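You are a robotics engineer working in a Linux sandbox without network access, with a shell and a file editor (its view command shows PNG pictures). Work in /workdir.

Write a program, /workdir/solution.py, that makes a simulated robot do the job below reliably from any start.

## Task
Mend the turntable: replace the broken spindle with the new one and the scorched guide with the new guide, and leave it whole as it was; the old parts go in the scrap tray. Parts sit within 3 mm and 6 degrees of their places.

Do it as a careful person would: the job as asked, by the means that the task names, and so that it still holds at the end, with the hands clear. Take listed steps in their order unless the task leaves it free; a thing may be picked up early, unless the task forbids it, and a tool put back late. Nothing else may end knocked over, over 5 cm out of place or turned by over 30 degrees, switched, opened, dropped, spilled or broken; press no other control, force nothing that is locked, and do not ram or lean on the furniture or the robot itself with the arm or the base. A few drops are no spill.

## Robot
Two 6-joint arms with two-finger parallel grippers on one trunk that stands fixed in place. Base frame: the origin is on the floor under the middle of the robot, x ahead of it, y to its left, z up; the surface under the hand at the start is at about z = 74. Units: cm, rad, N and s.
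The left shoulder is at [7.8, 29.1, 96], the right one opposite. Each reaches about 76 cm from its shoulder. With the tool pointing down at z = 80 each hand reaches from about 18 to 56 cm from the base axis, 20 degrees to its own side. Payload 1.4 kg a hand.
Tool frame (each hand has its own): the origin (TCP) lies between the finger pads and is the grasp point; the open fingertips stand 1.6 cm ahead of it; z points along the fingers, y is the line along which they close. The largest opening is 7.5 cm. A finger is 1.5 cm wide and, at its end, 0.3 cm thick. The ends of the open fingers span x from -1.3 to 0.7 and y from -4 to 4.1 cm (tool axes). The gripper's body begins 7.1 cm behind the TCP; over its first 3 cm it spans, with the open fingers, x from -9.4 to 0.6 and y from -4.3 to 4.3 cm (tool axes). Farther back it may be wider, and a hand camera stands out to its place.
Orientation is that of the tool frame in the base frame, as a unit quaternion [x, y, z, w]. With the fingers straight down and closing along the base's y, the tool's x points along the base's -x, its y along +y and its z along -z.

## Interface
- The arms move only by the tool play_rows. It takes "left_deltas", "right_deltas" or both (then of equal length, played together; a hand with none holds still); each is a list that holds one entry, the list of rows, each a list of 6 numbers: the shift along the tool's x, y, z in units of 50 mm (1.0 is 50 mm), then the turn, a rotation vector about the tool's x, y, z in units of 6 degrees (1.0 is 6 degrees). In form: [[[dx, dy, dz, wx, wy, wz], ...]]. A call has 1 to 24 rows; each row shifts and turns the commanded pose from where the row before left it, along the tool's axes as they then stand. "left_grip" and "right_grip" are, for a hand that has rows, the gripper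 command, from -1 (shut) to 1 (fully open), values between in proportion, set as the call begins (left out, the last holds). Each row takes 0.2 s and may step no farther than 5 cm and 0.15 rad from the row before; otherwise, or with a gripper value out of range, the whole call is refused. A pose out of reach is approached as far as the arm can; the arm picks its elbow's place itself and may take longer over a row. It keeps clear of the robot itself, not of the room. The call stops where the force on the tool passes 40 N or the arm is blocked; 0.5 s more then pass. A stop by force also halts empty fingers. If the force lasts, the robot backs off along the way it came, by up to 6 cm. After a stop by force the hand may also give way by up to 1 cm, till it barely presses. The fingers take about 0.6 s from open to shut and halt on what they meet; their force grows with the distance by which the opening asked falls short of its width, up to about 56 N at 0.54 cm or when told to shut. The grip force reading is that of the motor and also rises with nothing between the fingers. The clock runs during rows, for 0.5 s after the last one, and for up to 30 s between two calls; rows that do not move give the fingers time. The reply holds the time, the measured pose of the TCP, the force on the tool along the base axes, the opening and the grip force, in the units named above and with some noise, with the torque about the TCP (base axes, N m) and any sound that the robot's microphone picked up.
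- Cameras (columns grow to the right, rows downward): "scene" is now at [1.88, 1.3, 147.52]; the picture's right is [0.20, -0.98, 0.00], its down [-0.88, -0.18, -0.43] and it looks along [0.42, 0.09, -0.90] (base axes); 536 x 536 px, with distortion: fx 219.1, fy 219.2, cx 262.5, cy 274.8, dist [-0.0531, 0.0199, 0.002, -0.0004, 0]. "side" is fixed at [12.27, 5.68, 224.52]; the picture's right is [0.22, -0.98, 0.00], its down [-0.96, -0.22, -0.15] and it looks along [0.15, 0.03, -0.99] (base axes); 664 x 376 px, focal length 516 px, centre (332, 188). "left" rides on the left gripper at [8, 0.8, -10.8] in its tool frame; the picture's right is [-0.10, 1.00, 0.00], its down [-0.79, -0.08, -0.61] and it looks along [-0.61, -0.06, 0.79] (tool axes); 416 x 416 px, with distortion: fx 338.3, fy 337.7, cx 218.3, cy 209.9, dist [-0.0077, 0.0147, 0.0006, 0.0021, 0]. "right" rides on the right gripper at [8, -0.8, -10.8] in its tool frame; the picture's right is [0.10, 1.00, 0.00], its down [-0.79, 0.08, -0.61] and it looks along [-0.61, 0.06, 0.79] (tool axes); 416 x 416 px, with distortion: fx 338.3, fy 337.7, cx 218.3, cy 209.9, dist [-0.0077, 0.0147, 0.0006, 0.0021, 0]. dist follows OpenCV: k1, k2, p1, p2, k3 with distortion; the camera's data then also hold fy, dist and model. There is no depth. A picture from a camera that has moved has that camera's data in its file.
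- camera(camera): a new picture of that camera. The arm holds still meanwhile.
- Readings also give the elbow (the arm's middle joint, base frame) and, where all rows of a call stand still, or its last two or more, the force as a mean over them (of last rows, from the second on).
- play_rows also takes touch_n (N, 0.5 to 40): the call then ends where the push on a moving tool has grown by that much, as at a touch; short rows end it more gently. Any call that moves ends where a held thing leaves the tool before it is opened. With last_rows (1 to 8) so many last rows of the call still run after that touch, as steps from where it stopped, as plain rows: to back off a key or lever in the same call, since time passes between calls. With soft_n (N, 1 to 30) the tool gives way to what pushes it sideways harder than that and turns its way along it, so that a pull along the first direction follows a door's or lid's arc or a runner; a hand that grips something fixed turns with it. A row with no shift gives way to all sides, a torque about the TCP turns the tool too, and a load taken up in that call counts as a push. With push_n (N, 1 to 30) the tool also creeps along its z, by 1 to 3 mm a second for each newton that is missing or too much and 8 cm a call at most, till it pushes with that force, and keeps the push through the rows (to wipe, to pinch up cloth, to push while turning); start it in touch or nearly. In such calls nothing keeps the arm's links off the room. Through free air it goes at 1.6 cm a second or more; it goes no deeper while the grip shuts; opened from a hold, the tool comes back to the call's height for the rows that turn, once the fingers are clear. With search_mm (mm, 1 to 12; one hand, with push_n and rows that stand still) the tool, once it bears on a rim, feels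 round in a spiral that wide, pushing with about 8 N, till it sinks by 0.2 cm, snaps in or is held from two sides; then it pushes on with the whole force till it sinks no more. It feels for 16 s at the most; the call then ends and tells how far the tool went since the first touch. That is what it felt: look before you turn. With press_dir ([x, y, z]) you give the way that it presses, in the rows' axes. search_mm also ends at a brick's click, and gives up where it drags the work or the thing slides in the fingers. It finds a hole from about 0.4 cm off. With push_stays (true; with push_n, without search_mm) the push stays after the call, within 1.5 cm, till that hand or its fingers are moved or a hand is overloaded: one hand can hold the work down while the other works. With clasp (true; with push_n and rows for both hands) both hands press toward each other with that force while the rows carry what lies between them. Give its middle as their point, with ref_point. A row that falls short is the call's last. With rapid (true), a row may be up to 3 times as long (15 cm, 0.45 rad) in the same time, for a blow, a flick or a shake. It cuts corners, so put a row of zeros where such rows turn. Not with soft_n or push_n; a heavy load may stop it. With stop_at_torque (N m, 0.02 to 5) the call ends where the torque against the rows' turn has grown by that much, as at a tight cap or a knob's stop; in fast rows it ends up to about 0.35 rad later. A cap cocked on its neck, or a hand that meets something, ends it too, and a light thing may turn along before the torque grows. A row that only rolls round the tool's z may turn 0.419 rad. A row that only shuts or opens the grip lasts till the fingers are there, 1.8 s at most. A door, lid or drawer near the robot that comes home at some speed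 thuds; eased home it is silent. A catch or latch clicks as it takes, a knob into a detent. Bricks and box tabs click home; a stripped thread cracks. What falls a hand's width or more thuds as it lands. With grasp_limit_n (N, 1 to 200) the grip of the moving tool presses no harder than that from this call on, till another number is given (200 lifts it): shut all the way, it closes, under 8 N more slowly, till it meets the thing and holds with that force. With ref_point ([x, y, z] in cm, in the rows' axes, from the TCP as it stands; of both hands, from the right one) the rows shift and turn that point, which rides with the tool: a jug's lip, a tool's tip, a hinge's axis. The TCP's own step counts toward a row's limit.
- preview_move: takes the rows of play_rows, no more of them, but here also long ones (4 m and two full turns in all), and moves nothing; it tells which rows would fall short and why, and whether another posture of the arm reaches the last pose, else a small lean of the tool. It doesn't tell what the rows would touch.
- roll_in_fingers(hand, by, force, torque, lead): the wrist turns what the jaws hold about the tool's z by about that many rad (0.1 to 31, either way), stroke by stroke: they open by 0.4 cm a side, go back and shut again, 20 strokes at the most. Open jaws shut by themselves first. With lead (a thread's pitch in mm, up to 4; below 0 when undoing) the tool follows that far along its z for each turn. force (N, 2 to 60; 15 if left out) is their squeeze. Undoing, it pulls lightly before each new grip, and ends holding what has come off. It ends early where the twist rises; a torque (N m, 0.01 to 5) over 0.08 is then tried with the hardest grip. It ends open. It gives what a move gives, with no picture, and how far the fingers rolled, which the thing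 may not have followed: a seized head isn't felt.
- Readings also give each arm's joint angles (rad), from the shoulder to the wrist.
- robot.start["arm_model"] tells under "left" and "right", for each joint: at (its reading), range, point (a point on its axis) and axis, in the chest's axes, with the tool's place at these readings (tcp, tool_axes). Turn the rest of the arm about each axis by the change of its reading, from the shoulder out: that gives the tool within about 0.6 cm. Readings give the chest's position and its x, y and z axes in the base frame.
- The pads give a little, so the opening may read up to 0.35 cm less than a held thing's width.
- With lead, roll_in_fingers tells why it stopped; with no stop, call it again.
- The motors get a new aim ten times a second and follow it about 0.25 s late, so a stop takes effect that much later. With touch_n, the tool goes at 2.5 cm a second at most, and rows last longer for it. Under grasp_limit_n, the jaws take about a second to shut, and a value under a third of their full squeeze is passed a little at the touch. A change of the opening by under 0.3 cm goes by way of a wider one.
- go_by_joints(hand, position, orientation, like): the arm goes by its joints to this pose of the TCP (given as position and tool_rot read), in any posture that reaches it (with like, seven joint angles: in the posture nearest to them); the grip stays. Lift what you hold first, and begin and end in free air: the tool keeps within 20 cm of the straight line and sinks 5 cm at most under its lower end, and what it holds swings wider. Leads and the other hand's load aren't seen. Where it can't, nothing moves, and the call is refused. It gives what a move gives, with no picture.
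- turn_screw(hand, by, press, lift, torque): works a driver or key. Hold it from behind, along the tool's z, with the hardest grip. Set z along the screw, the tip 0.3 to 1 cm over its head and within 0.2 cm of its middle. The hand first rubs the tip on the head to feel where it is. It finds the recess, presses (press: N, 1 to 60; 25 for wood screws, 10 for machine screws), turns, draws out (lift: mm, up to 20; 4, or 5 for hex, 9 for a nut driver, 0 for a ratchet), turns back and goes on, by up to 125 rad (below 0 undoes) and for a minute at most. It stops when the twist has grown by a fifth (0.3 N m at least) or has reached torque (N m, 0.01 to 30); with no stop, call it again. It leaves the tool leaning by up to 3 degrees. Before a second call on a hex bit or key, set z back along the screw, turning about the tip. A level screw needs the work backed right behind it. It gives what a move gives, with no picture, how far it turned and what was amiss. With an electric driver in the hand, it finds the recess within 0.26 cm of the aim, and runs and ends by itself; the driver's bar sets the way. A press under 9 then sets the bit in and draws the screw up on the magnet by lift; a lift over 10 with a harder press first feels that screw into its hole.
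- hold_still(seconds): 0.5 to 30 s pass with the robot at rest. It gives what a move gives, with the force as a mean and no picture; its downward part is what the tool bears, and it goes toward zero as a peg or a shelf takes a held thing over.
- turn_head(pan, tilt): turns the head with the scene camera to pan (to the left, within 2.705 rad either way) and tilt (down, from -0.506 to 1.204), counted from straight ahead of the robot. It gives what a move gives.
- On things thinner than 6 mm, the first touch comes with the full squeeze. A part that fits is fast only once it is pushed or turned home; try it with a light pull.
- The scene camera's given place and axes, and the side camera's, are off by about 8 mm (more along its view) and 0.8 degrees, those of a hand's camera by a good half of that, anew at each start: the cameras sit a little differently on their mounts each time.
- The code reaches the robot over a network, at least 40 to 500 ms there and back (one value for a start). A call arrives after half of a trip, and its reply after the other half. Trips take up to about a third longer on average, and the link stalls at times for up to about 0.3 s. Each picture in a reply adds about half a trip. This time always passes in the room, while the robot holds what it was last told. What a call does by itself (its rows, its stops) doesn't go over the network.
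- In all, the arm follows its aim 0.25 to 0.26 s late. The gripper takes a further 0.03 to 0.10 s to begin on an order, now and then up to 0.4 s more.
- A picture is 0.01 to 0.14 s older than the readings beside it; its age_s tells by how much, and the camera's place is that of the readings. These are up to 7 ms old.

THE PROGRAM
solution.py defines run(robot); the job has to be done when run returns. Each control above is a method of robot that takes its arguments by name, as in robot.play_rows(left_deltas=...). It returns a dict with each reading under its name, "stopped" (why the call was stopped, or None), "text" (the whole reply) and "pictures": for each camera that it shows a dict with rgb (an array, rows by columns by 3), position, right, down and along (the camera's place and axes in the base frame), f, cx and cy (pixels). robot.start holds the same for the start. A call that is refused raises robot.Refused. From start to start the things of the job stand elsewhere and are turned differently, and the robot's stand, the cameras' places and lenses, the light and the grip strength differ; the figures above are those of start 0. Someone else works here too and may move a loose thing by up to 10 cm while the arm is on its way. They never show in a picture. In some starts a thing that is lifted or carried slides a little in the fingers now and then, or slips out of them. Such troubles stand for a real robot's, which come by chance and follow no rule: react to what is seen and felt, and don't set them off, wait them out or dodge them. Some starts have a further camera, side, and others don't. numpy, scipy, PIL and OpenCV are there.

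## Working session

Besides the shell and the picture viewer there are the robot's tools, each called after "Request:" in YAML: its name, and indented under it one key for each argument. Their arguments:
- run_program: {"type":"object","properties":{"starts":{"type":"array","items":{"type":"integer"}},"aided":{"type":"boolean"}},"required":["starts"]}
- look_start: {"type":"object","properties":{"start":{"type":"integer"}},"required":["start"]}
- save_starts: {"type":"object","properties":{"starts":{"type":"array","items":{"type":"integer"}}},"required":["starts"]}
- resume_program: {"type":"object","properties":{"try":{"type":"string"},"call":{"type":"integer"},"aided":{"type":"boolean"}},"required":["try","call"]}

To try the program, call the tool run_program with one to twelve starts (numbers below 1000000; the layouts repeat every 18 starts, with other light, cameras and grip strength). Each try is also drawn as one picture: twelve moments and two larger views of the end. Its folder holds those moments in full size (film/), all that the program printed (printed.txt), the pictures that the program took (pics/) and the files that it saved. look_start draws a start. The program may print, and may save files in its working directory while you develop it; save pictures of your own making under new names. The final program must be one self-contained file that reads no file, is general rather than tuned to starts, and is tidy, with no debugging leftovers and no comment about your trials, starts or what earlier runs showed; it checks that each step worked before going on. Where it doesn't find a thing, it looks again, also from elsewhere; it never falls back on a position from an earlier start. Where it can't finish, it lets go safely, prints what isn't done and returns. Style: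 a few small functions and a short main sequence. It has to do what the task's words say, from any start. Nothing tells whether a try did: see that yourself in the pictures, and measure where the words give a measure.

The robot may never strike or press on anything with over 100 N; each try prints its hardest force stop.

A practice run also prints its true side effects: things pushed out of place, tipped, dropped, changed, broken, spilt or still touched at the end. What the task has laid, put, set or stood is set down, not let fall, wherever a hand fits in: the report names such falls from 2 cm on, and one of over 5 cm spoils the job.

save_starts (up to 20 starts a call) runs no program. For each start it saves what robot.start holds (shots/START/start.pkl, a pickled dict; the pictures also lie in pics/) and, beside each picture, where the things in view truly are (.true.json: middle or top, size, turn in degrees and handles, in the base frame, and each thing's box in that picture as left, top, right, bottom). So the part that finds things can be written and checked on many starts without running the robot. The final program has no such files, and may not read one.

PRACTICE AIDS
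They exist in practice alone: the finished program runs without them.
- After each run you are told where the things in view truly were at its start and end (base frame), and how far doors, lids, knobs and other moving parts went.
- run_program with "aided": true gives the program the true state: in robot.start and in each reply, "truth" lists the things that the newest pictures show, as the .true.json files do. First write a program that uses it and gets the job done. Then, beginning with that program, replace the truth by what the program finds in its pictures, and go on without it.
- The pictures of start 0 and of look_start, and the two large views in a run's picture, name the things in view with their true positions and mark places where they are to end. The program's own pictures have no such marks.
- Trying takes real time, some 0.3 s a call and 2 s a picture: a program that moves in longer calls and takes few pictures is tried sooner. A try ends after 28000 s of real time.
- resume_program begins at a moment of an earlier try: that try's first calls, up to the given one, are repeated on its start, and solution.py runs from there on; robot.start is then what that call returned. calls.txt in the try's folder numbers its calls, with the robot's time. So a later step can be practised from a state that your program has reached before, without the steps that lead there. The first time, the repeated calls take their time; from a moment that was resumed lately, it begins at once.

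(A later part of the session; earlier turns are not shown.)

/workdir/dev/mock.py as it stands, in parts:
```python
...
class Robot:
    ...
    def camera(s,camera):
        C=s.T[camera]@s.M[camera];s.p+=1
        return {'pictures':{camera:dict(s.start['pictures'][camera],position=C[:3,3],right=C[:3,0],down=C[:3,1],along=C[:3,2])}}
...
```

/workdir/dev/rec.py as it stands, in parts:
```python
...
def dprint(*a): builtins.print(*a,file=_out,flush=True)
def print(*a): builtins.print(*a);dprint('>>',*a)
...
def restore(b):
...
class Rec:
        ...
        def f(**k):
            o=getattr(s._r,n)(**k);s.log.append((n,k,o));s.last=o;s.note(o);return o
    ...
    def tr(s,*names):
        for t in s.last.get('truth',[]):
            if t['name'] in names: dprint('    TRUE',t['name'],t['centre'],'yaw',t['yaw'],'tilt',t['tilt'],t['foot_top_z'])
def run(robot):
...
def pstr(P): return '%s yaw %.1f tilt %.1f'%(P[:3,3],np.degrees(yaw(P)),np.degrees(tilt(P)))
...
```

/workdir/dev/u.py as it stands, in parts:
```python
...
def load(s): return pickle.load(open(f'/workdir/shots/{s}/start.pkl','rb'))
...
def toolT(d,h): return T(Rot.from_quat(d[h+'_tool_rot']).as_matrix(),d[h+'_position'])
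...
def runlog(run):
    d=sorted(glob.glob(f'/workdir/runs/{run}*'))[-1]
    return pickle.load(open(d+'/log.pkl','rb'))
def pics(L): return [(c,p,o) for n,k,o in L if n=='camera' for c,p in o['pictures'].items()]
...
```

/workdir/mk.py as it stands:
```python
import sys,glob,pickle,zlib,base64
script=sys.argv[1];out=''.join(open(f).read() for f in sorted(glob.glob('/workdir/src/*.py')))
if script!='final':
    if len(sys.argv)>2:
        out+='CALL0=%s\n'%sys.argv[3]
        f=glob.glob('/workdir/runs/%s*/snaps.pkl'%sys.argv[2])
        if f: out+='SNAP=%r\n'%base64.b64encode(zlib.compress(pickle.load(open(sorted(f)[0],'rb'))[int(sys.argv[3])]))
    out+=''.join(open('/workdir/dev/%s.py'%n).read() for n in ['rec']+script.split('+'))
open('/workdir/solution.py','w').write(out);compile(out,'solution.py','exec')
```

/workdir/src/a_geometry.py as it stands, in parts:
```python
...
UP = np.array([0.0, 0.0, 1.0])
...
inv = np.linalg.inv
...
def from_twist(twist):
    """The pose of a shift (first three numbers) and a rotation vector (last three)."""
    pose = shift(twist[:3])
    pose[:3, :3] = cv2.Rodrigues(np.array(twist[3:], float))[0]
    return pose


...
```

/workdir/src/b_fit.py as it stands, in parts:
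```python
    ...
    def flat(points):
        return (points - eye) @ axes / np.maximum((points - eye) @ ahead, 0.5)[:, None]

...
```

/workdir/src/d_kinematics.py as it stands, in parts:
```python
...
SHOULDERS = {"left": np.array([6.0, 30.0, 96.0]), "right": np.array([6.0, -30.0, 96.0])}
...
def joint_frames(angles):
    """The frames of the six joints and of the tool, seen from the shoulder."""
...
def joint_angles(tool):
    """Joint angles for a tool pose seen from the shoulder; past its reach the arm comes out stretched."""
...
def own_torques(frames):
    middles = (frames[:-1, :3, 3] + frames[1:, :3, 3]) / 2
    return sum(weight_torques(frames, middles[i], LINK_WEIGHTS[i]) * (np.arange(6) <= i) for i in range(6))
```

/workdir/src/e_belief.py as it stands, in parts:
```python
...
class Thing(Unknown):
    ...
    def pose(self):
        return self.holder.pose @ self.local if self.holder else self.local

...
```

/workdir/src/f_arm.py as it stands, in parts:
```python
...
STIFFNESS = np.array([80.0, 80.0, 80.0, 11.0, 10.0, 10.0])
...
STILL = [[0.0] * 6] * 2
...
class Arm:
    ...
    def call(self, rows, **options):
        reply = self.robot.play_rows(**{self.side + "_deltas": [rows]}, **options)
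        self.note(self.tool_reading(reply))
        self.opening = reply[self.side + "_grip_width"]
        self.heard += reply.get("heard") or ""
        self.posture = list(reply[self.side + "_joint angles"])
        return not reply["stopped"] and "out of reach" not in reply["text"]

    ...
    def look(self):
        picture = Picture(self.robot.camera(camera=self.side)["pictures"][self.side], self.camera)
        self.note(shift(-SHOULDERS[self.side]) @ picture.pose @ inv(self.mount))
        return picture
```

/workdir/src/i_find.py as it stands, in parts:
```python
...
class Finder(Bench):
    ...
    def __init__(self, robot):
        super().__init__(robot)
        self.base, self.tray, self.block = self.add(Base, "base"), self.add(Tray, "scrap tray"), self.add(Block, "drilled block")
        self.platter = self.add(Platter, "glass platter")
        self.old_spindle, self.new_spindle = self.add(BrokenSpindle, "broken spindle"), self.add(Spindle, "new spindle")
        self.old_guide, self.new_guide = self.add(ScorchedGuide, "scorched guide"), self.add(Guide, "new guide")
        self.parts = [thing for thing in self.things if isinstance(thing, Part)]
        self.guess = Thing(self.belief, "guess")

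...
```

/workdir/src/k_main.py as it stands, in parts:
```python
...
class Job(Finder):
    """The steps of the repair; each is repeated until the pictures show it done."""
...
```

View /workdir/v/a.png

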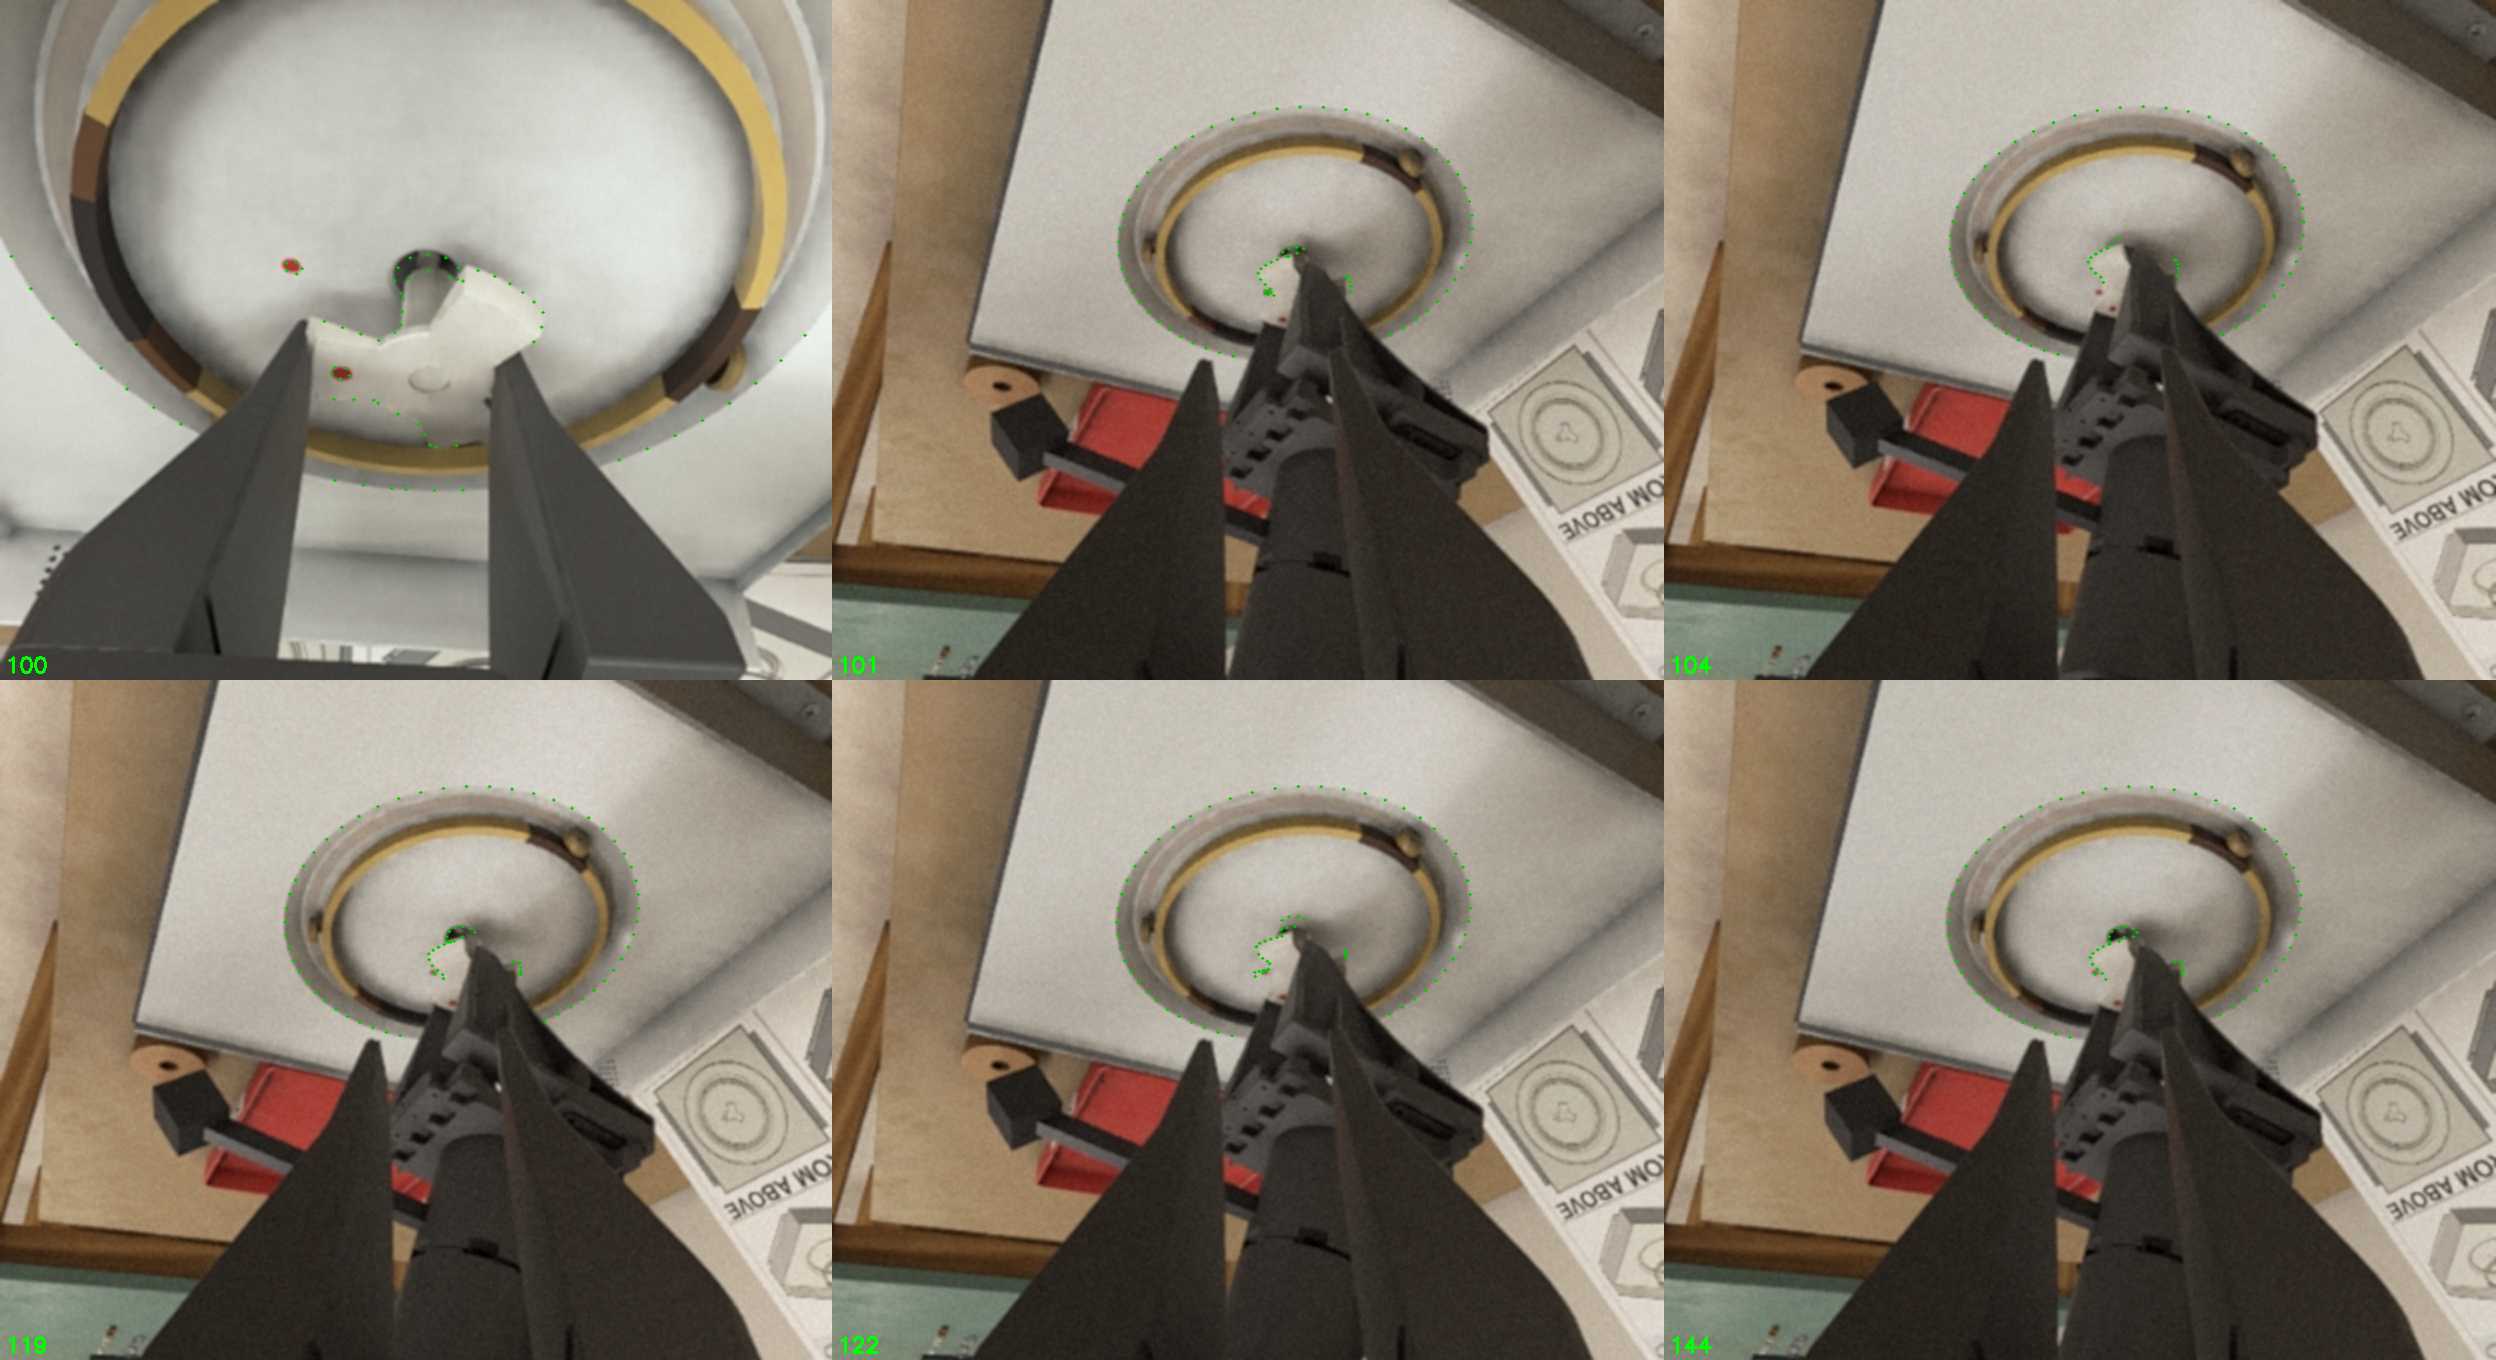

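```bash
cd /workdir/dev && cat > t.py <<'E'
from u import *
import re
hubs={3:(43,3),4:(48,-7),5:(33,-2),8:(38,-7)}
for d in sorted(glob.glob('/workdir/runs/03[56]*')):
    s=int(d.split('start')[1]);L=pickle.load(open(d+'/log.pkl','rb'))
    T=open(d+'/dbg.txt').read().split('\n')
    def tr(i):
        t=[t for t in L[i][2].get('truth',[]) if t['name']=='new spindle']
        return (np.round(np.subtract(t[0]['centre'][:2],hubs[s])+[0,.2],1).tolist(),t[0]['foot_top_z'][0],t[0]['tilt'],t[0]['yaw']) if t else None
    for j,l in enumerate(T):
        if re.search(r'w [34]\.\d+ 4.0',l):
            i=int(l.split()[0][1:]);print(d[-10:],i,tr(i-2),tr(i-1),tr(i),'snap' in l)
E
python t.py; sed -n 95,182p ../runs/036_start5/dbg.txt | grep -v " base OK" | grep -v "^#1[23]" | cut -c1-150 | head -50
```

```text
035_start3 117 ([0.2, 0.1], 79.1, 1, -91.0) ([0.1, -0.0], 78.6, 1, -91.0) ([0.0, -0.0], 77.6, 0, -91.0) True
035_start4 104 ([0.2, 0.2], 79.4, 1, -91.0) ([-0.1, -0.0], 78.4, 1, -91.0) ([0.0, -0.0], 77.6, 0, -90.0) True
035_start8 112 ([0.2, 0.2], 79.2, 3, -89.0) ([0.0, -0.0], 78.4, 2, -89.0) ([0.0, -0.0], 77.5, 2, -89.0) True
036_start3 106 ([0.3, 0.1], 79.1, 4, -90.0) ([0.2, -0.0], 78.7, 4, -90.0) ([0.3, -0.0], 78.7, 5, -89.0) False
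036_start3 117 ([0.2, 0.2], 79.2, 5, -90.0) ([0.1, -0.0], 78.7, 4, -90.0) ([0.1, -0.0], 78.2, 4, -90.0) False
036_start3 134 ([0.2, 0.2], 79.3, 1, -89.0) ([0.0, -0.0], 78.5, 0, -89.0) ([0.0, -0.0], 77.6, 0, -89.0) True
036_start4 103 ([0.1, 0.1], 79.0, 2, -90.0) ([-0.1, -0.0], 78.5, 2, -90.0) ([0.0, 0.2], 78.3, 1, -90.0) False
036_start4 121 ([0.3, 0.3], 79.2, 4, -90.0) ([0.2, 0.2], 78.8, 3, -90.0) ([0.2, 0.2], 78.8, 3, -89.0) False
036_start4 146 ([0.4, 0.2], 79.1, 2, -90.0) ([0.4, 0.2], 78.9, 2, -90.0) ([0.4, 0.2], 78.8, 2, -90.0) False
036_start4 181 ([0.3, 0.1], 79.3, 2, -90.0) ([0.0, -0.0], 78.3, 1, -90.0) ([0.0, -0.0], 77.6, 0, -91.0) True
036_start5 116 ([-0.1, 0.7], 79.3, 3, -90.0) ([-0.2, 0.5], 78.9, 2, -90.0) ([-0.3, 0.5], 78.9, 2, -90.0) False
036_start5 141 ([-0.1, 0.2], 79.0, 2, -90.0) ([-0.2, 0.1], 78.8, 2, -90.0) ([-0.1, -0.0], 78.4, 1, -89.0) False
036_start5 159 ([2.0, 1.2], 78.6, 13, -85.0) ([2.0, 1.2], 78.6, 14, -85.0) ([1.9, 1.1], 78.5, 16, -84.0) False
036_start5 205 ([0.2, -0.0], 79.4, 1, -90.0) ([0.0, -0.2], 78.6, 0, -90.0) ([0.0, -0.0], 77.6, 0, -90.0) True
036_start8 125 ([0.2, 0.2], 79.4, 2, -90.0) ([-0.1, -0.1], 78.4, 1, -90.0) ([0.0, -0.0], 77.6, 0, -90.0) True
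   pic 102 l new spindle NO 0.50/2 chi 0 [32.81 -2.1  82.49] yaw -89.9 tilt 1.1 rel [0.18 0.2  3.46] TRUE [33.1, -2.0, 81.0] -89.0 1
   pic 102 l new spindle NO 0.86/6 chi 0 [32.81 -2.1  82.49] yaw -89.9 tilt 1.1 rel [0.18 0.2  3.46] TRUE [33.1, -2.0, 81.0] -89.0 1
   pic 102 l new spindle NO 0.71/5 chi 0 [32.81 -2.1  82.49] yaw -89.9 tilt 1.1 rel [0.18 0.2  3.46] TRUE [33.1, -2.0, 81.0] -89.0 1
   pic 102 l new spindle OK* 0.72/23 chi 11 [31.37 -3.18 83.07] yaw -85.4 tilt 12.9 rel [-1.25 -0.88  4.04] TRUE [33.1, -2.0, 81.0] -89.0 1
#104 t235 r to [34.1 -0.7 82.1] err [0.19 0.09 0.15] [ 0.7 -0.3 -0.3] trim 3 Fz -0.2 w 4.14   
#105 t236 r to [34.1 -0.7 82.1] err [0.17 0.06 0.14] [ 0.4 -0.3 -0.1] trim 3 Fz 0.8 w 4.14   
#106 t238 r to [34.1 -0.7 82.1] err [ 0.11 -0.03  0.13] [ 0.2 -0.2 -0.1] trim 3 Fz 0.1 w 4.14   
#107 t239 r to [34.1 -0.7 82.1] err [ 0.07 -0.06  0.13] [ 0.1 -0.  -0.2] trim 3 Fz -1.0 w 4.14   
#108 t241 r to [34.1 -0.7 82.1] err [ 0.07 -0.06  0.13] [ 0.1 -0.1 -0.1] trim 3 Fz 0.0 w 4.14   
#109 t243 r to [34.1 -0.7 82.1] err [ 0.11 -0.03  0.16] [ 0.1 -0.2 -0.1] trim 3 Fz -0.5 w 4.14   
#110 t244 r to [34.1 -0.7 82.1] err [ 0.06 -0.08  0.13] [-0.   0.  -0.2] trim 3 Fz 0.3 w 4.14   
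   pic 111 r new spindle NO 0.08/8 chi 1 [32.93 -2.32 82.55] yaw -90.2 tilt 1.2 rel [ 0.3  -0.01  3.51] TRUE [34.9, -1.6, 80.6] -94.0 11
   pic 111 r new spindle NO 0.29/29 chi 17 [32.93 -2.32 82.55] yaw -90.2 tilt 1.2 rel [ 0.3  -0.01  3.51] TRUE [34.9, -1.6, 80.6] -94.0 11
   pic 111 r new spindle OK 0.83/63 chi 13 [34.71 -2.01 82.06] yaw -93.8 tilt 9.8 rel [2.09 0.3  3.02] TRUE [34.9, -1.6, 80.6] -94.0 11
#113 t252 r to [32.3 -1.  82.8] err [-0.13  0.2  -0.05] [0.2 0.  0.2] trim 4 Fz -1.3 w 4.14   
#114 t254 r to [32.3 -1.  82.8] err [-0.04 -0.05 -0.06] [-0.1  0.2  0.1] trim 4 Fz -0.8 w 4.14   
#115 t256 r to [32.1 -1.3 82. ] err [0.05 0.04 0.2 ] [ 0.1 -0.2  0. ] trim 4 Fz 1.8 w 4.14 1.0  
#116 t260 r to [32.2 -1.2 80.8] err [0.03 0.07 1.26] [ 0.2 -0.1  0. ] trim 4 Fz 11.2 w 4.14 4.0  
   pic 117 l new spindle NO 0.00/0 chi 0 [32.65 -2.24 81.67] yaw -89.9 tilt 0.2 rel [0.03 0.07 2.63] TRUE [32.7, -1.7, 80.5] -90.0 2
   pic 117 l new spindle NO 0.00/0 chi 0 [32.65 -2.24 81.67] yaw -89.9 tilt 0.2 rel [0.03 0.07 2.63] TRUE [32.7, -1.7, 80.5] -90.0 2
   pic 117 l new spindle NO 0.00/0 chi 0 [32.65 -2.24 81.67] yaw -89.9 tilt 0.2 rel [0.03 0.07 2.63] TRUE [32.7, -1.7, 80.5] -90.0 2
   pic 117 l new spindle OK* 0.73/22 chi 14 [31.22 -3.2  82.91] yaw -88.6 tilt 13.5 rel [-1.41 -0.9   3.88] TRUE [32.7, -1.7, 80.5] -90.0 2
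#118 t266 r to [33.9 -0.3 81.4] err [-0.71 -0.47  0.76] [-0.9  2.1 -0.9] trim 23 Fz 2.1 w 4.14   
#119 t268 r to [33.9 -0.3 81.4] err [-0.52 -0.43  0.69] [-1.2  1.2 -0.2] trim 50 Fz 2.3 w 4.14   
   pic 125 r new spindle NO 0.23/19 chi 7 [32.65 -2.37 83.02] yaw -89.5 tilt 0.7 rel [-0.01 -0.07  3.99] TRUE [34.4, -1.4, 80.6] -93.0 19
   pic 125 r new spindle NO 0.13/11 chi 5 [32.65 -2.37 83.02] yaw -89.5 tilt 0.7 rel [-0.01 -0.07  3.99] TRUE [34.4, -1.4, 80.6] -93.0 19
   pic 125 r new spindle OK 0.86/64 chi 15 [34.32 -1.62 82.12] yaw -92.8 tilt 19.2 rel [1.68 0.68 3.09] TRUE [34.4, -1.4, 80.6] -93.0 19
   pic 134 l new spindle NO 0.00/0 chi 0 [32.62 -2.14 82.16] yaw -90.0 tilt 1.1 rel [-0.03  0.15  3.13] TRUE [32.7, -1.6, 80.7] -89.0 2
   pic 134 l new spindle NO 0.00/0 chi 0 [32.62 -2.14 82.16] yaw -90.0 tilt 1.1 rel [-0.03  0.15  3.13] TRUE [32.7, -1.6, 80.7] -89.0 2
   pic 134 l new spindle NO 0.50/2 chi 0 [32.62 -2.14 82.16] yaw -90.0 tilt 1.1 rel [-0.03  0.15  3.13] TRUE [32.7, -1.6, 80.7] -89.0 2
   pic 135 r new spindle NO 0.07/6 chi 0 [32.72 -2.18 82.12] yaw -90.0 tilt 1.0 rel [0.07 0.12 3.09] TRUE [32.7, -1.6, 80.7] -89.0 2
   pic 135 r new spindle OK 0.83/58 chi 34 [32.4  -1.65 82.28] yaw -89.4 tilt 1.6 rel [-0.25  0.65  3.25] TRUE [32.7, -1.6, 80.7] -89.0 2
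#140 t308 r to [32.2 -1.8 81.8] err [0.11 0.09 0.27] [ 0.3 -0.4  0. ] trim 7 Fz 3.6 w 4.1 1.0  
#141 t312 r to [32.3 -1.8 80.6] err [ 0.06 -0.    0.89] [ 0.1 -0.  -0.1] trim 7 Fz 10.5 w 4.1 4.0  
   pic 142 l new spindle NO 0.00/0 chi 0 [32.71 -2.3  81.3 ] yaw -89.9 tilt 0.1 rel [ 0.06 -0.    2.27] TRUE [32.9, -2.2, 79.9] -89.0 1
   pic 142 l new spindle NO 0.00/0 chi 0 [32.71 -2.3  81.3 ] yaw -89.9 tilt 0.1 rel [ 0.06 -0.    2.27] TRUE [32.9, -2.2, 79.9] -89.0 1
   pic 142 l new spindle NO 0.00/0 chi 0 [32.71 -2.3  81.3 ] yaw -89.9 tilt 0.1 rel [ 0.06 -0.    2.27] TRUE [32.9, -2.2, 79.9] -89.0 1
   pic 143 r new spindle OK 0.84/59 chi 5 [32.57 -2.25 81.35] yaw -89.6 tilt 0.4 rel [-0.07  0.06  2.33] TRUE [32.9, -2.2, 79.9] -89.0 1
#144 t316 r to [32.5 -1.7 82.6] err [-0.07  0.1  -0.14] [0.1 0.  0.1] trim 7 Fz -0.4 w 4.1   
#145 t318 r to [32.5 -1.7 82.6] err [-0.08  0.04 -0.05] [-0.1  0.1  0.1] trim 7 Fz -1.2 w 4.1   
#146 t319 r to [32.5 -1.7 82.6] err [-0.07  0.03 -0.05] [-0.1  0.1  0.1] trim 8 Fz -0.3 w 4.1   
   pic 147 l new spindle NO 0.38/3 chi 0 [32.72 -2.11 82.36] yaw -89.7 tilt 1.7 rel [0.08 0.2  3.33] TRUE [33.0, -2.1, 80.7] -89.0 1
   pic 147 l new spindle NO 0.33/3 chi 0 [32.72 -2.11 82.36] yaw -89.7 tilt 1.7 rel [0.08 0.2  3.33] TRUE [33.0, -2.1, 80.7] -89.0 1
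   pic 147 l new spindle NO 0.30/3 chi 0 [32.72 -2.11 82.36] yaw -89.7 tilt 1.7 rel [0.08 0.2  3.33] TRUE [33.0, -2.1, 80.7] -89.0 1
   pic 148 r new spindle OK 0.77/55 chi 1 [32.71 -2.15 82.24] yaw -89.6 tilt 1.4 rel [0.07 0.16 3.21] TRUE [33.0, -2.1, 80.7] -89.0 1
   pic 149 l new spindle NO 0.20/1 chi 0 [32.71 -2.15 82.24] yaw -89.6 tilt 1.4 rel [0.07 0.16 3.21] TRUE [33.0, -2.1, 80.7] -89.0 1
   pic 149 l new spindle NO 0.33/2 chi 0 [32.71 -2.15 82.24] yaw -89.6 tilt 1.4 rel [0.07 0.16 3.21] TRUE [33.0, -2.1, 80.7] -89.0 1
   pic 149 l new spindle NO 0.25/2 chi 0 [32.71 -2.15 82.24] yaw -89.6 tilt 1.4 rel [0.07 0.16 3.21] TRUE [33.0, -2.1, 80.7] -89.0 1
   pic 149 l new spindle OK* 0.71/22 chi 15 [30.81 -3.68 82.63] yaw -94.3 tilt 14.9 rel [-1.84 -1.36  3.59] TRUE [33.0, -2.1, 80.7] -89.0 1
#151 t330 r to [34.3 -0.1 81.7] err [-0.38 -0.43  0.38] [-0.2  1.4 -0.4] trim 15 Fz -0.2 w 4.1   
```

```bash
cd /workdir && cat > dev/y8.py <<'E'
def main(r):
    b=Job(r);restore(b);a=b.right;p=b.new_spindle
    r.camera(camera='right');r.tr('new spindle')
    a.call(STILL*2,push_n=8,search_mm=5,press_dir=(a.pose[:3,:3].T@-UP).tolist())
    r.tr('new spindle');dprint(r.last['text']);dprint(pstr(inv(b.base.pose)@p.pose))
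    b.look(a);r.tr('new spindle')
E
python mk.py y8 036_start4 120
```

```text
(no output)
```

Request:
resume_program:
  try: "036_start4"
  call: 120
  aided: true

```text
start 4: the program ran to its end; ended at 272 s after 5 calls; force stops 0; side effects: tt spindle is still touched; picture: runs/037_start4/film.png
truly, at the start (base frame, cm): new guide middle [52.1, 22.5, 74.7], turned -71.0 degrees; glass platter middle [48.0, -7.0, 81.1], turned -90.0 degrees; new spindle middle [31.6, -26.2, 75.4], turned -121.0 degrees; scrap top [54.5, -39.0, 74.4], turned -90.0 degrees; drilled block middle [36.5, -32.0, 74.8], turned -90.0 degrees; third new guide wheel middle [44.2, 24.1, 74.7], turned to -0.0 degrees (shut 0.0, open 360.0); scrap tray middle [54.5, -39.0, 75.5], turned -90.0 degrees; first new guide wheel middle [54.6, 14.9, 74.7], turned to -0.0 degrees (shut 0.0, open 360.0)
truly, at the end (base frame, cm): new guide middle [52.1, 22.5, 74.7], turned -71.0 degrees; glass platter middle [43.8, 47.1, 75.2], turned -80.0 degrees; new spindle middle [48.3, -6.8, 80.4], turned -91.0 degrees; broken spindle middle [55.3, -39.2, 75.8], turned -93.0 degrees; scorched guide middle [48.2, -6.9, 79.2], turned -41.0 degrees; scrap top [54.5, -39.0, 74.4], turned -90.0 degrees; third scorched guide wheel middle [40.7, -9.6, 79.2], turned to -0.5 degrees (shut 0.0, open 360.0); first scorched guide wheel middle [54.3, -12.1, 79.2], turned to -4.7 degrees (shut 0.0, open 360.0); second scorched guide wheel middle [49.7, 0.9, 79.2], turned to 16.2 degrees (shut 0.0, open 360.0); drilled block middle [36.5, -32.0, 74.8], turned -90.0 degrees; scrap tray middle [54.5, -39.0, 75.5], turned -90.0 degrees; leaflet middle [81.6, 0.1, 87.3], turned -84.0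 degrees
truly, parts that move: third new guide wheel turns from 0 (shut) to 360 (open) degrees: -0 at the start, -0 to -0 on the way, -0 at the end; first new guide wheel turns from 0 (shut) to 360 (open) degrees: -0 at the start, -0 to -0 on the way, -0 at the end; third scorched guide wheel turns from 0 (shut) to 360 (open) degrees: -0.5 at the start, -0.5 to -0.5 on the way, -0.5 at the end; second scorched guide wheel turns from 0 (shut) to 360 (open) degrees: 16.2 at the start, 16.2 to 16.2 on the way, 16.2 at the end; first scorched guide wheel turns from 0 (shut) to 360 (open) degrees: -4.7 at the start, -4.7 to -4.7 on the way, -4.7 at the end
```

```bash
cd /workdir && cat $(ls -d runs/* | tail -1)/dbg.txt | grep -v "^left_\|chest\|head pan" | cut -c1-300; python mk.py y8 036_start4 145
```

```text
    TRUE new spindle [48.2, -7.0, 80.4] yaw -90.0 tilt 3 [78.8, 82.0]
    TRUE new spindle [48.3, -6.8, 80.4] yaw -91.0 tilt 5 [78.7, 82.1]
t: 272.1
right_position: [47.82, -6.24, 82.8]
right_tool_rot: [-0.029, 0.981, 0.002, 0.193]
right_contact_force: [-6.3, -5.3, 10.1]
right_mean force: [-1.36, -0.87, 9.51]
right_ft_torque: [0.03, 0.01, -0.01]
right_grip_width: 3.92
right_gripper_force: 24.5
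right_joint angles: [0.541, 0.747, 0.0, 1.408, 0.642, 1.754, 0.449]
right_elbow: [23.12, -19.7, 115.41]
right joints allow a turn about the tool's z of: [1.571, -0.698]
the right tool went since the first touch: [0.1, 0.19, 0.01]
[0.04 0.46 2.77] yaw -91.0 tilt 2.1
    TRUE new spindle [48.3, -6.8, 80.4] yaw -91.0 tilt 5 [78.7, 82.1]
```

Request:
resume_program:
  try: "036_start4"
  call: 145
  aided: true

```text
start 4: the program ran to its end; ended at 330 s after 5 calls; force stops 0; side effects: tt spindle is still touched; picture: runs/038_start4/film.png
truly, at the start (base frame, cm): new guide middle [52.1, 22.5, 74.7], turned -71.0 degrees; glass platter middle [48.0, -7.0, 81.1], turned -90.0 degrees; new spindle middle [31.6, -26.2, 75.4], turned -121.0 degrees; scrap top [54.5, -39.0, 74.4], turned -90.0 degrees; drilled block middle [36.5, -32.0, 74.8], turned -90.0 degrees; third new guide wheel middle [44.2, 24.1, 74.7], turned to -0.0 degrees (shut 0.0, open 360.0); scrap tray middle [54.5, -39.0, 75.5], turned -90.0 degrees; first new guide wheel middle [54.6, 14.9, 74.7], turned to -0.0 degrees (shut 0.0, open 360.0)
truly, at the end (base frame, cm): new guide middle [52.1, 22.5, 74.7], turned -71.0 degrees; glass platter middle [43.8, 47.1, 75.2], turned -80.0 degrees; new spindle middle [48.5, -6.9, 80.4], turned -90.0 degrees; broken spindle middle [55.3, -39.2, 75.8], turned -93.0 degrees; scorched guide middle [48.2, -6.9, 79.2], turned -41.0 degrees; scrap top [54.5, -39.0, 74.4], turned -90.0 degrees; first scorched guide wheel middle [54.3, -12.1, 79.2], turned to -4.7 degrees (shut 0.0, open 360.0); third scorched guide wheel middle [40.7, -9.6, 79.2], turned to -0.5 degrees (shut 0.0, open 360.0); second scorched guide wheel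 middle [49.7, 0.9, 79.2], turned to 16.2 degrees (shut 0.0, open 360.0); drilled block middle [36.5, -32.0, 74.8], turned -90.0 degrees; scrap tray middle [54.5, -39.0, 75.5], turned -90.0 degrees; leaflet middle [81.6, 0.1, 87.3], turned -84.0 degrees
truly, parts that move: third new guide wheel turns from 0 (shut) to 360 (open) degrees: -0 at the start, -0 to -0 on the way, -0 at the end; first new guide wheel turns from 0 (shut) to 360 (open) degrees: -0 at the start, -0 to -0 on the way, -0 at the end; third scorched guide wheel turns from 0 (shut) to 360 (open) degrees: -0.5 at the start, -0.5 to -0.5 on the way, -0.5 at the end; first scorched guide wheel turns from 0 (shut) to 360 (open) degrees: -4.7 at the start, -4.7 to -4.7 on the way, -4.7 at the end; second scorched guide wheel turns from 0 (shut) to 360 (open) degrees: 16.2 at the start, 16.2 to 16.2 on the way, 16.2 at the end
```

```bash
cd /workdir && cat $(ls -d runs/* | tail -1)/dbg.txt | grep -v "^left_\|chest\|head pan" | cut -c1-300
```

```text
    TRUE new spindle [48.4, -7.0, 80.4] yaw -90.0 tilt 2 [78.9, 82.0]
    TRUE new spindle [48.5, -6.9, 80.4] yaw -90.0 tilt 4 [78.8, 82.1]
t: 330.1
right_position: [48.18, -6.47, 82.8]
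right_tool_rot: [-0.036, 0.982, -0.009, 0.184]
right_contact_force: [-7.2, -5.2, 10.0]
right_mean force: [-1.57, -1.05, 9.5]
right_ft_torque: [0.04, -0.04, -0.03]
right_grip_width: 3.92
right_gripper_force: 24.3
right_joint angles: [0.536, 0.778, 0.0, 1.351, 0.693, 1.761, 0.433]
right_elbow: [23.6, -19.5, 114.8]
right joints allow a turn about the tool's z of: [1.571, -0.873]
the right tool went since the first touch: [0.1, 0.13, 0.0]
[0.2  0.22 2.85] yaw -90.6 tilt 1.7
    TRUE new spindle [48.5, -6.9, 80.4] yaw -90.0 tilt 4 [78.8, 82.1]
```

```bash
cd /workdir/dev && cat > t.py <<'E'
from rp import *
import re
def moves(d):
    L=pickle.load(open(d+'/log.pkl','rb'));sn=pickle.load(open(d+'/snaps.pkl','rb'));ks=sorted(sn)
    press={int(l.split()[0][1:]) for l in open(d+'/dbg.txt') if l.startswith('#') and (re.search(r'w [\d.]+ \d',l) or 'STOP' in l)}
    for k in ks[:-1]:
        D=pickle.loads(sn[k]);n,kw,o=L[k+1]
        if n!='play_rows': continue
        side='left' if 'left_deltas' in kw else 'right';A=D[side];C=A['command'];Q=[];i=k+1
        while True:
            rows=L[i][1][side+'_deltas'][0]
            for r in rows: C=C@S.from_twist(np.r_[np.array(r[:3])*5,np.array(r[3:])*np.radians(6)]);Q.append(S.joint_angles(C))
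            if len(rows)<24 or i in sn or L[i+1][0]!='play_rows' or side+'_deltas' not in L[i+1][1] or side+'_grip' in L[i+1][1]: break
            i+=1
        if i in press or A['load'][1] or len(Q)<4: continue
        o=L[i][2];T_=toolT(o,side);T_[:3,3]-=S.SHOULDERS[side];q=S.joint_angles(T_)
        tau=S.own_torques(S.joint_frames(q))
        yield side,A['angles'],q,Q[-2],Q[-1],tau,len(Q)
if __name__=='__main__':
  for d in sorted(glob.glob('/workdir/runs/036*')):
    M=list(moves(d))
    for side in ('left','right'):
        q0,q,pk,rest,tau,n=[np.array(x) for x in zip(*[m[1:] for m in M if m[0]==side])]
        out=[]
        for j in range(6):
            dq=q[:,j]-q0[:,j];lead=pk[:,j]-rest[:,j];m=(abs(dq)>.001)&(abs(dq)<.05)&(np.sign(dq)==np.sign(lead))&(n<14)
            y=(pk[:,j]+.03*tau[:,j]/S.STIFFNESS[j]-q[:,j])[m]*1e3;X=np.c_[np.ones(m.sum()),np.sign(dq[m])]
            c=np.linalg.lstsq(X,y,rcond=None)[0];out.append('%2d f%5.1f(%4.1f) s%3.1f'%(m.sum(),c[1],np.median(abs(lead[m]))*1e3,(y-X@c).std()))
        print(d[-6:],side[0],' | '.join(out))
E
python t.py; cp t.py fr.py
```

```text
start3 l 12 f  7.4( 5.3) s2.1 |  9 f 11.6(22.7) s4.9 | 13 f  9.1(11.9) s6.7 | 10 f 13.8(12.3) s5.6 | 18 f  8.6(10.1) s4.5 | 19 f  7.7(11.3) s4.1
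start3 r 22 f  7.0( 5.3) s2.1 | 20 f 23.8(25.4) s8.0 | 23 f 11.6(13.7) s5.1 | 14 f  8.5(12.7) s5.2 | 18 f  9.6(10.1) s5.4 | 16 f 10.6(11.3) s4.0
start4 l 15 f  6.9( 5.3) s1.8 | 11 f 26.0(25.6) s7.2 | 16 f  8.6(12.8) s9.5 | 13 f 11.1(10.1) s4.2 | 14 f  8.5( 9.8) s4.6 | 11 f  8.9(11.4) s3.5
start4 r 25 f  5.3( 5.3) s2.8 | 21 f 23.7(26.1) s9.6 | 37 f 10.5(13.5) s5.1 | 12 f  7.0( 2.2) s3.2 | 26 f  5.8(10.0) s4.3 | 27 f  6.6(11.3) s6.5
start5 l 14 f  6.6( 5.3) s2.8 |  4 f 19.5(18.3) s1.8 | 14 f 13.8(11.3) s4.4 |  7 f  6.7(10.2) s3.9 | 16 f 11.2(10.4) s5.3 | 14 f 11.0(11.3) s3.3
start5 r 25 f  5.3( 5.3) s2.8 | 28 f 26.0(24.7) s9.5 | 44 f  9.5(12.5) s8.1 | 26 f 22.1(10.7) s37.4 | 26 f  9.9(10.1) s6.4 | 26 f  8.1(11.3) s4.2
start8 l 14 f  5.9( 5.3) s2.6 |  6 f 15.9(13.7) s2.1 | 17 f 12.6(11.8) s5.1 |  7 f  9.9( 6.4) s8.9 | 21 f  9.2(10.1) s5.3 | 18 f  7.4(11.3) s3.7
start8 r  9 f  6.8( 5.3) s3.4 |  4 f 11.0(22.4) s4.9 | 11 f 19.6(12.8) s4.3 |  3 f  7.7(11.1) s6.8 |  9 f 10.4(10.1) s3.3 | 12 f 10.1(11.3) s3.7
```

```bash
cd /workdir/dev && cat > t.py <<'E'
from fr import *
import matplotlib;matplotlib.use('Agg');import matplotlib.pyplot as plt
fig,ax=plt.subplots(2,3,figsize=(15,9))
for d in sorted(glob.glob('/workdir/runs/03[56]*')):
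    M=[m for m in moves(d) if abs(m[2]-m[1]).max()<.04]
    q0,q,pk,rest,tau,n=[np.array(x) for x in zip(*[m[1:] for m in M])]
    want=(rest+.03*tau/S.STIFFNESS-q0)*1e3;push=(pk+.03*tau/S.STIFFNESS-q0)*1e3
    F=(S.FRICTION+S.PLAY+.15*abs(tau)/S.STIFFNESS)*1e3
    for j in range(6): ax.flat[j].plot((push/F)[:,j],(q-q0)[:,j]*1e3,'.');ax.flat[j].set_title('j%d F %.1f'%(j+1,F[:,j].mean()));ax.flat[j].grid(True);ax.flat[j].set_xlim(-3,3);ax.flat[j].set_ylim(-20,20)
plt.tight_layout();plt.savefig('/workdir/v/a.png',dpi=80)
E
python t.py
```

```text
Traceback (most recent call last):
  File "/workdir/dev/t.py", line 2, in <module>
    import matplotlib;matplotlib.use('Agg');import matplotlib.pyplot as plt
    ^^^^^^^^^^^^^^^^^
ModuleNotFoundError: No module named 'matplotlib'
```

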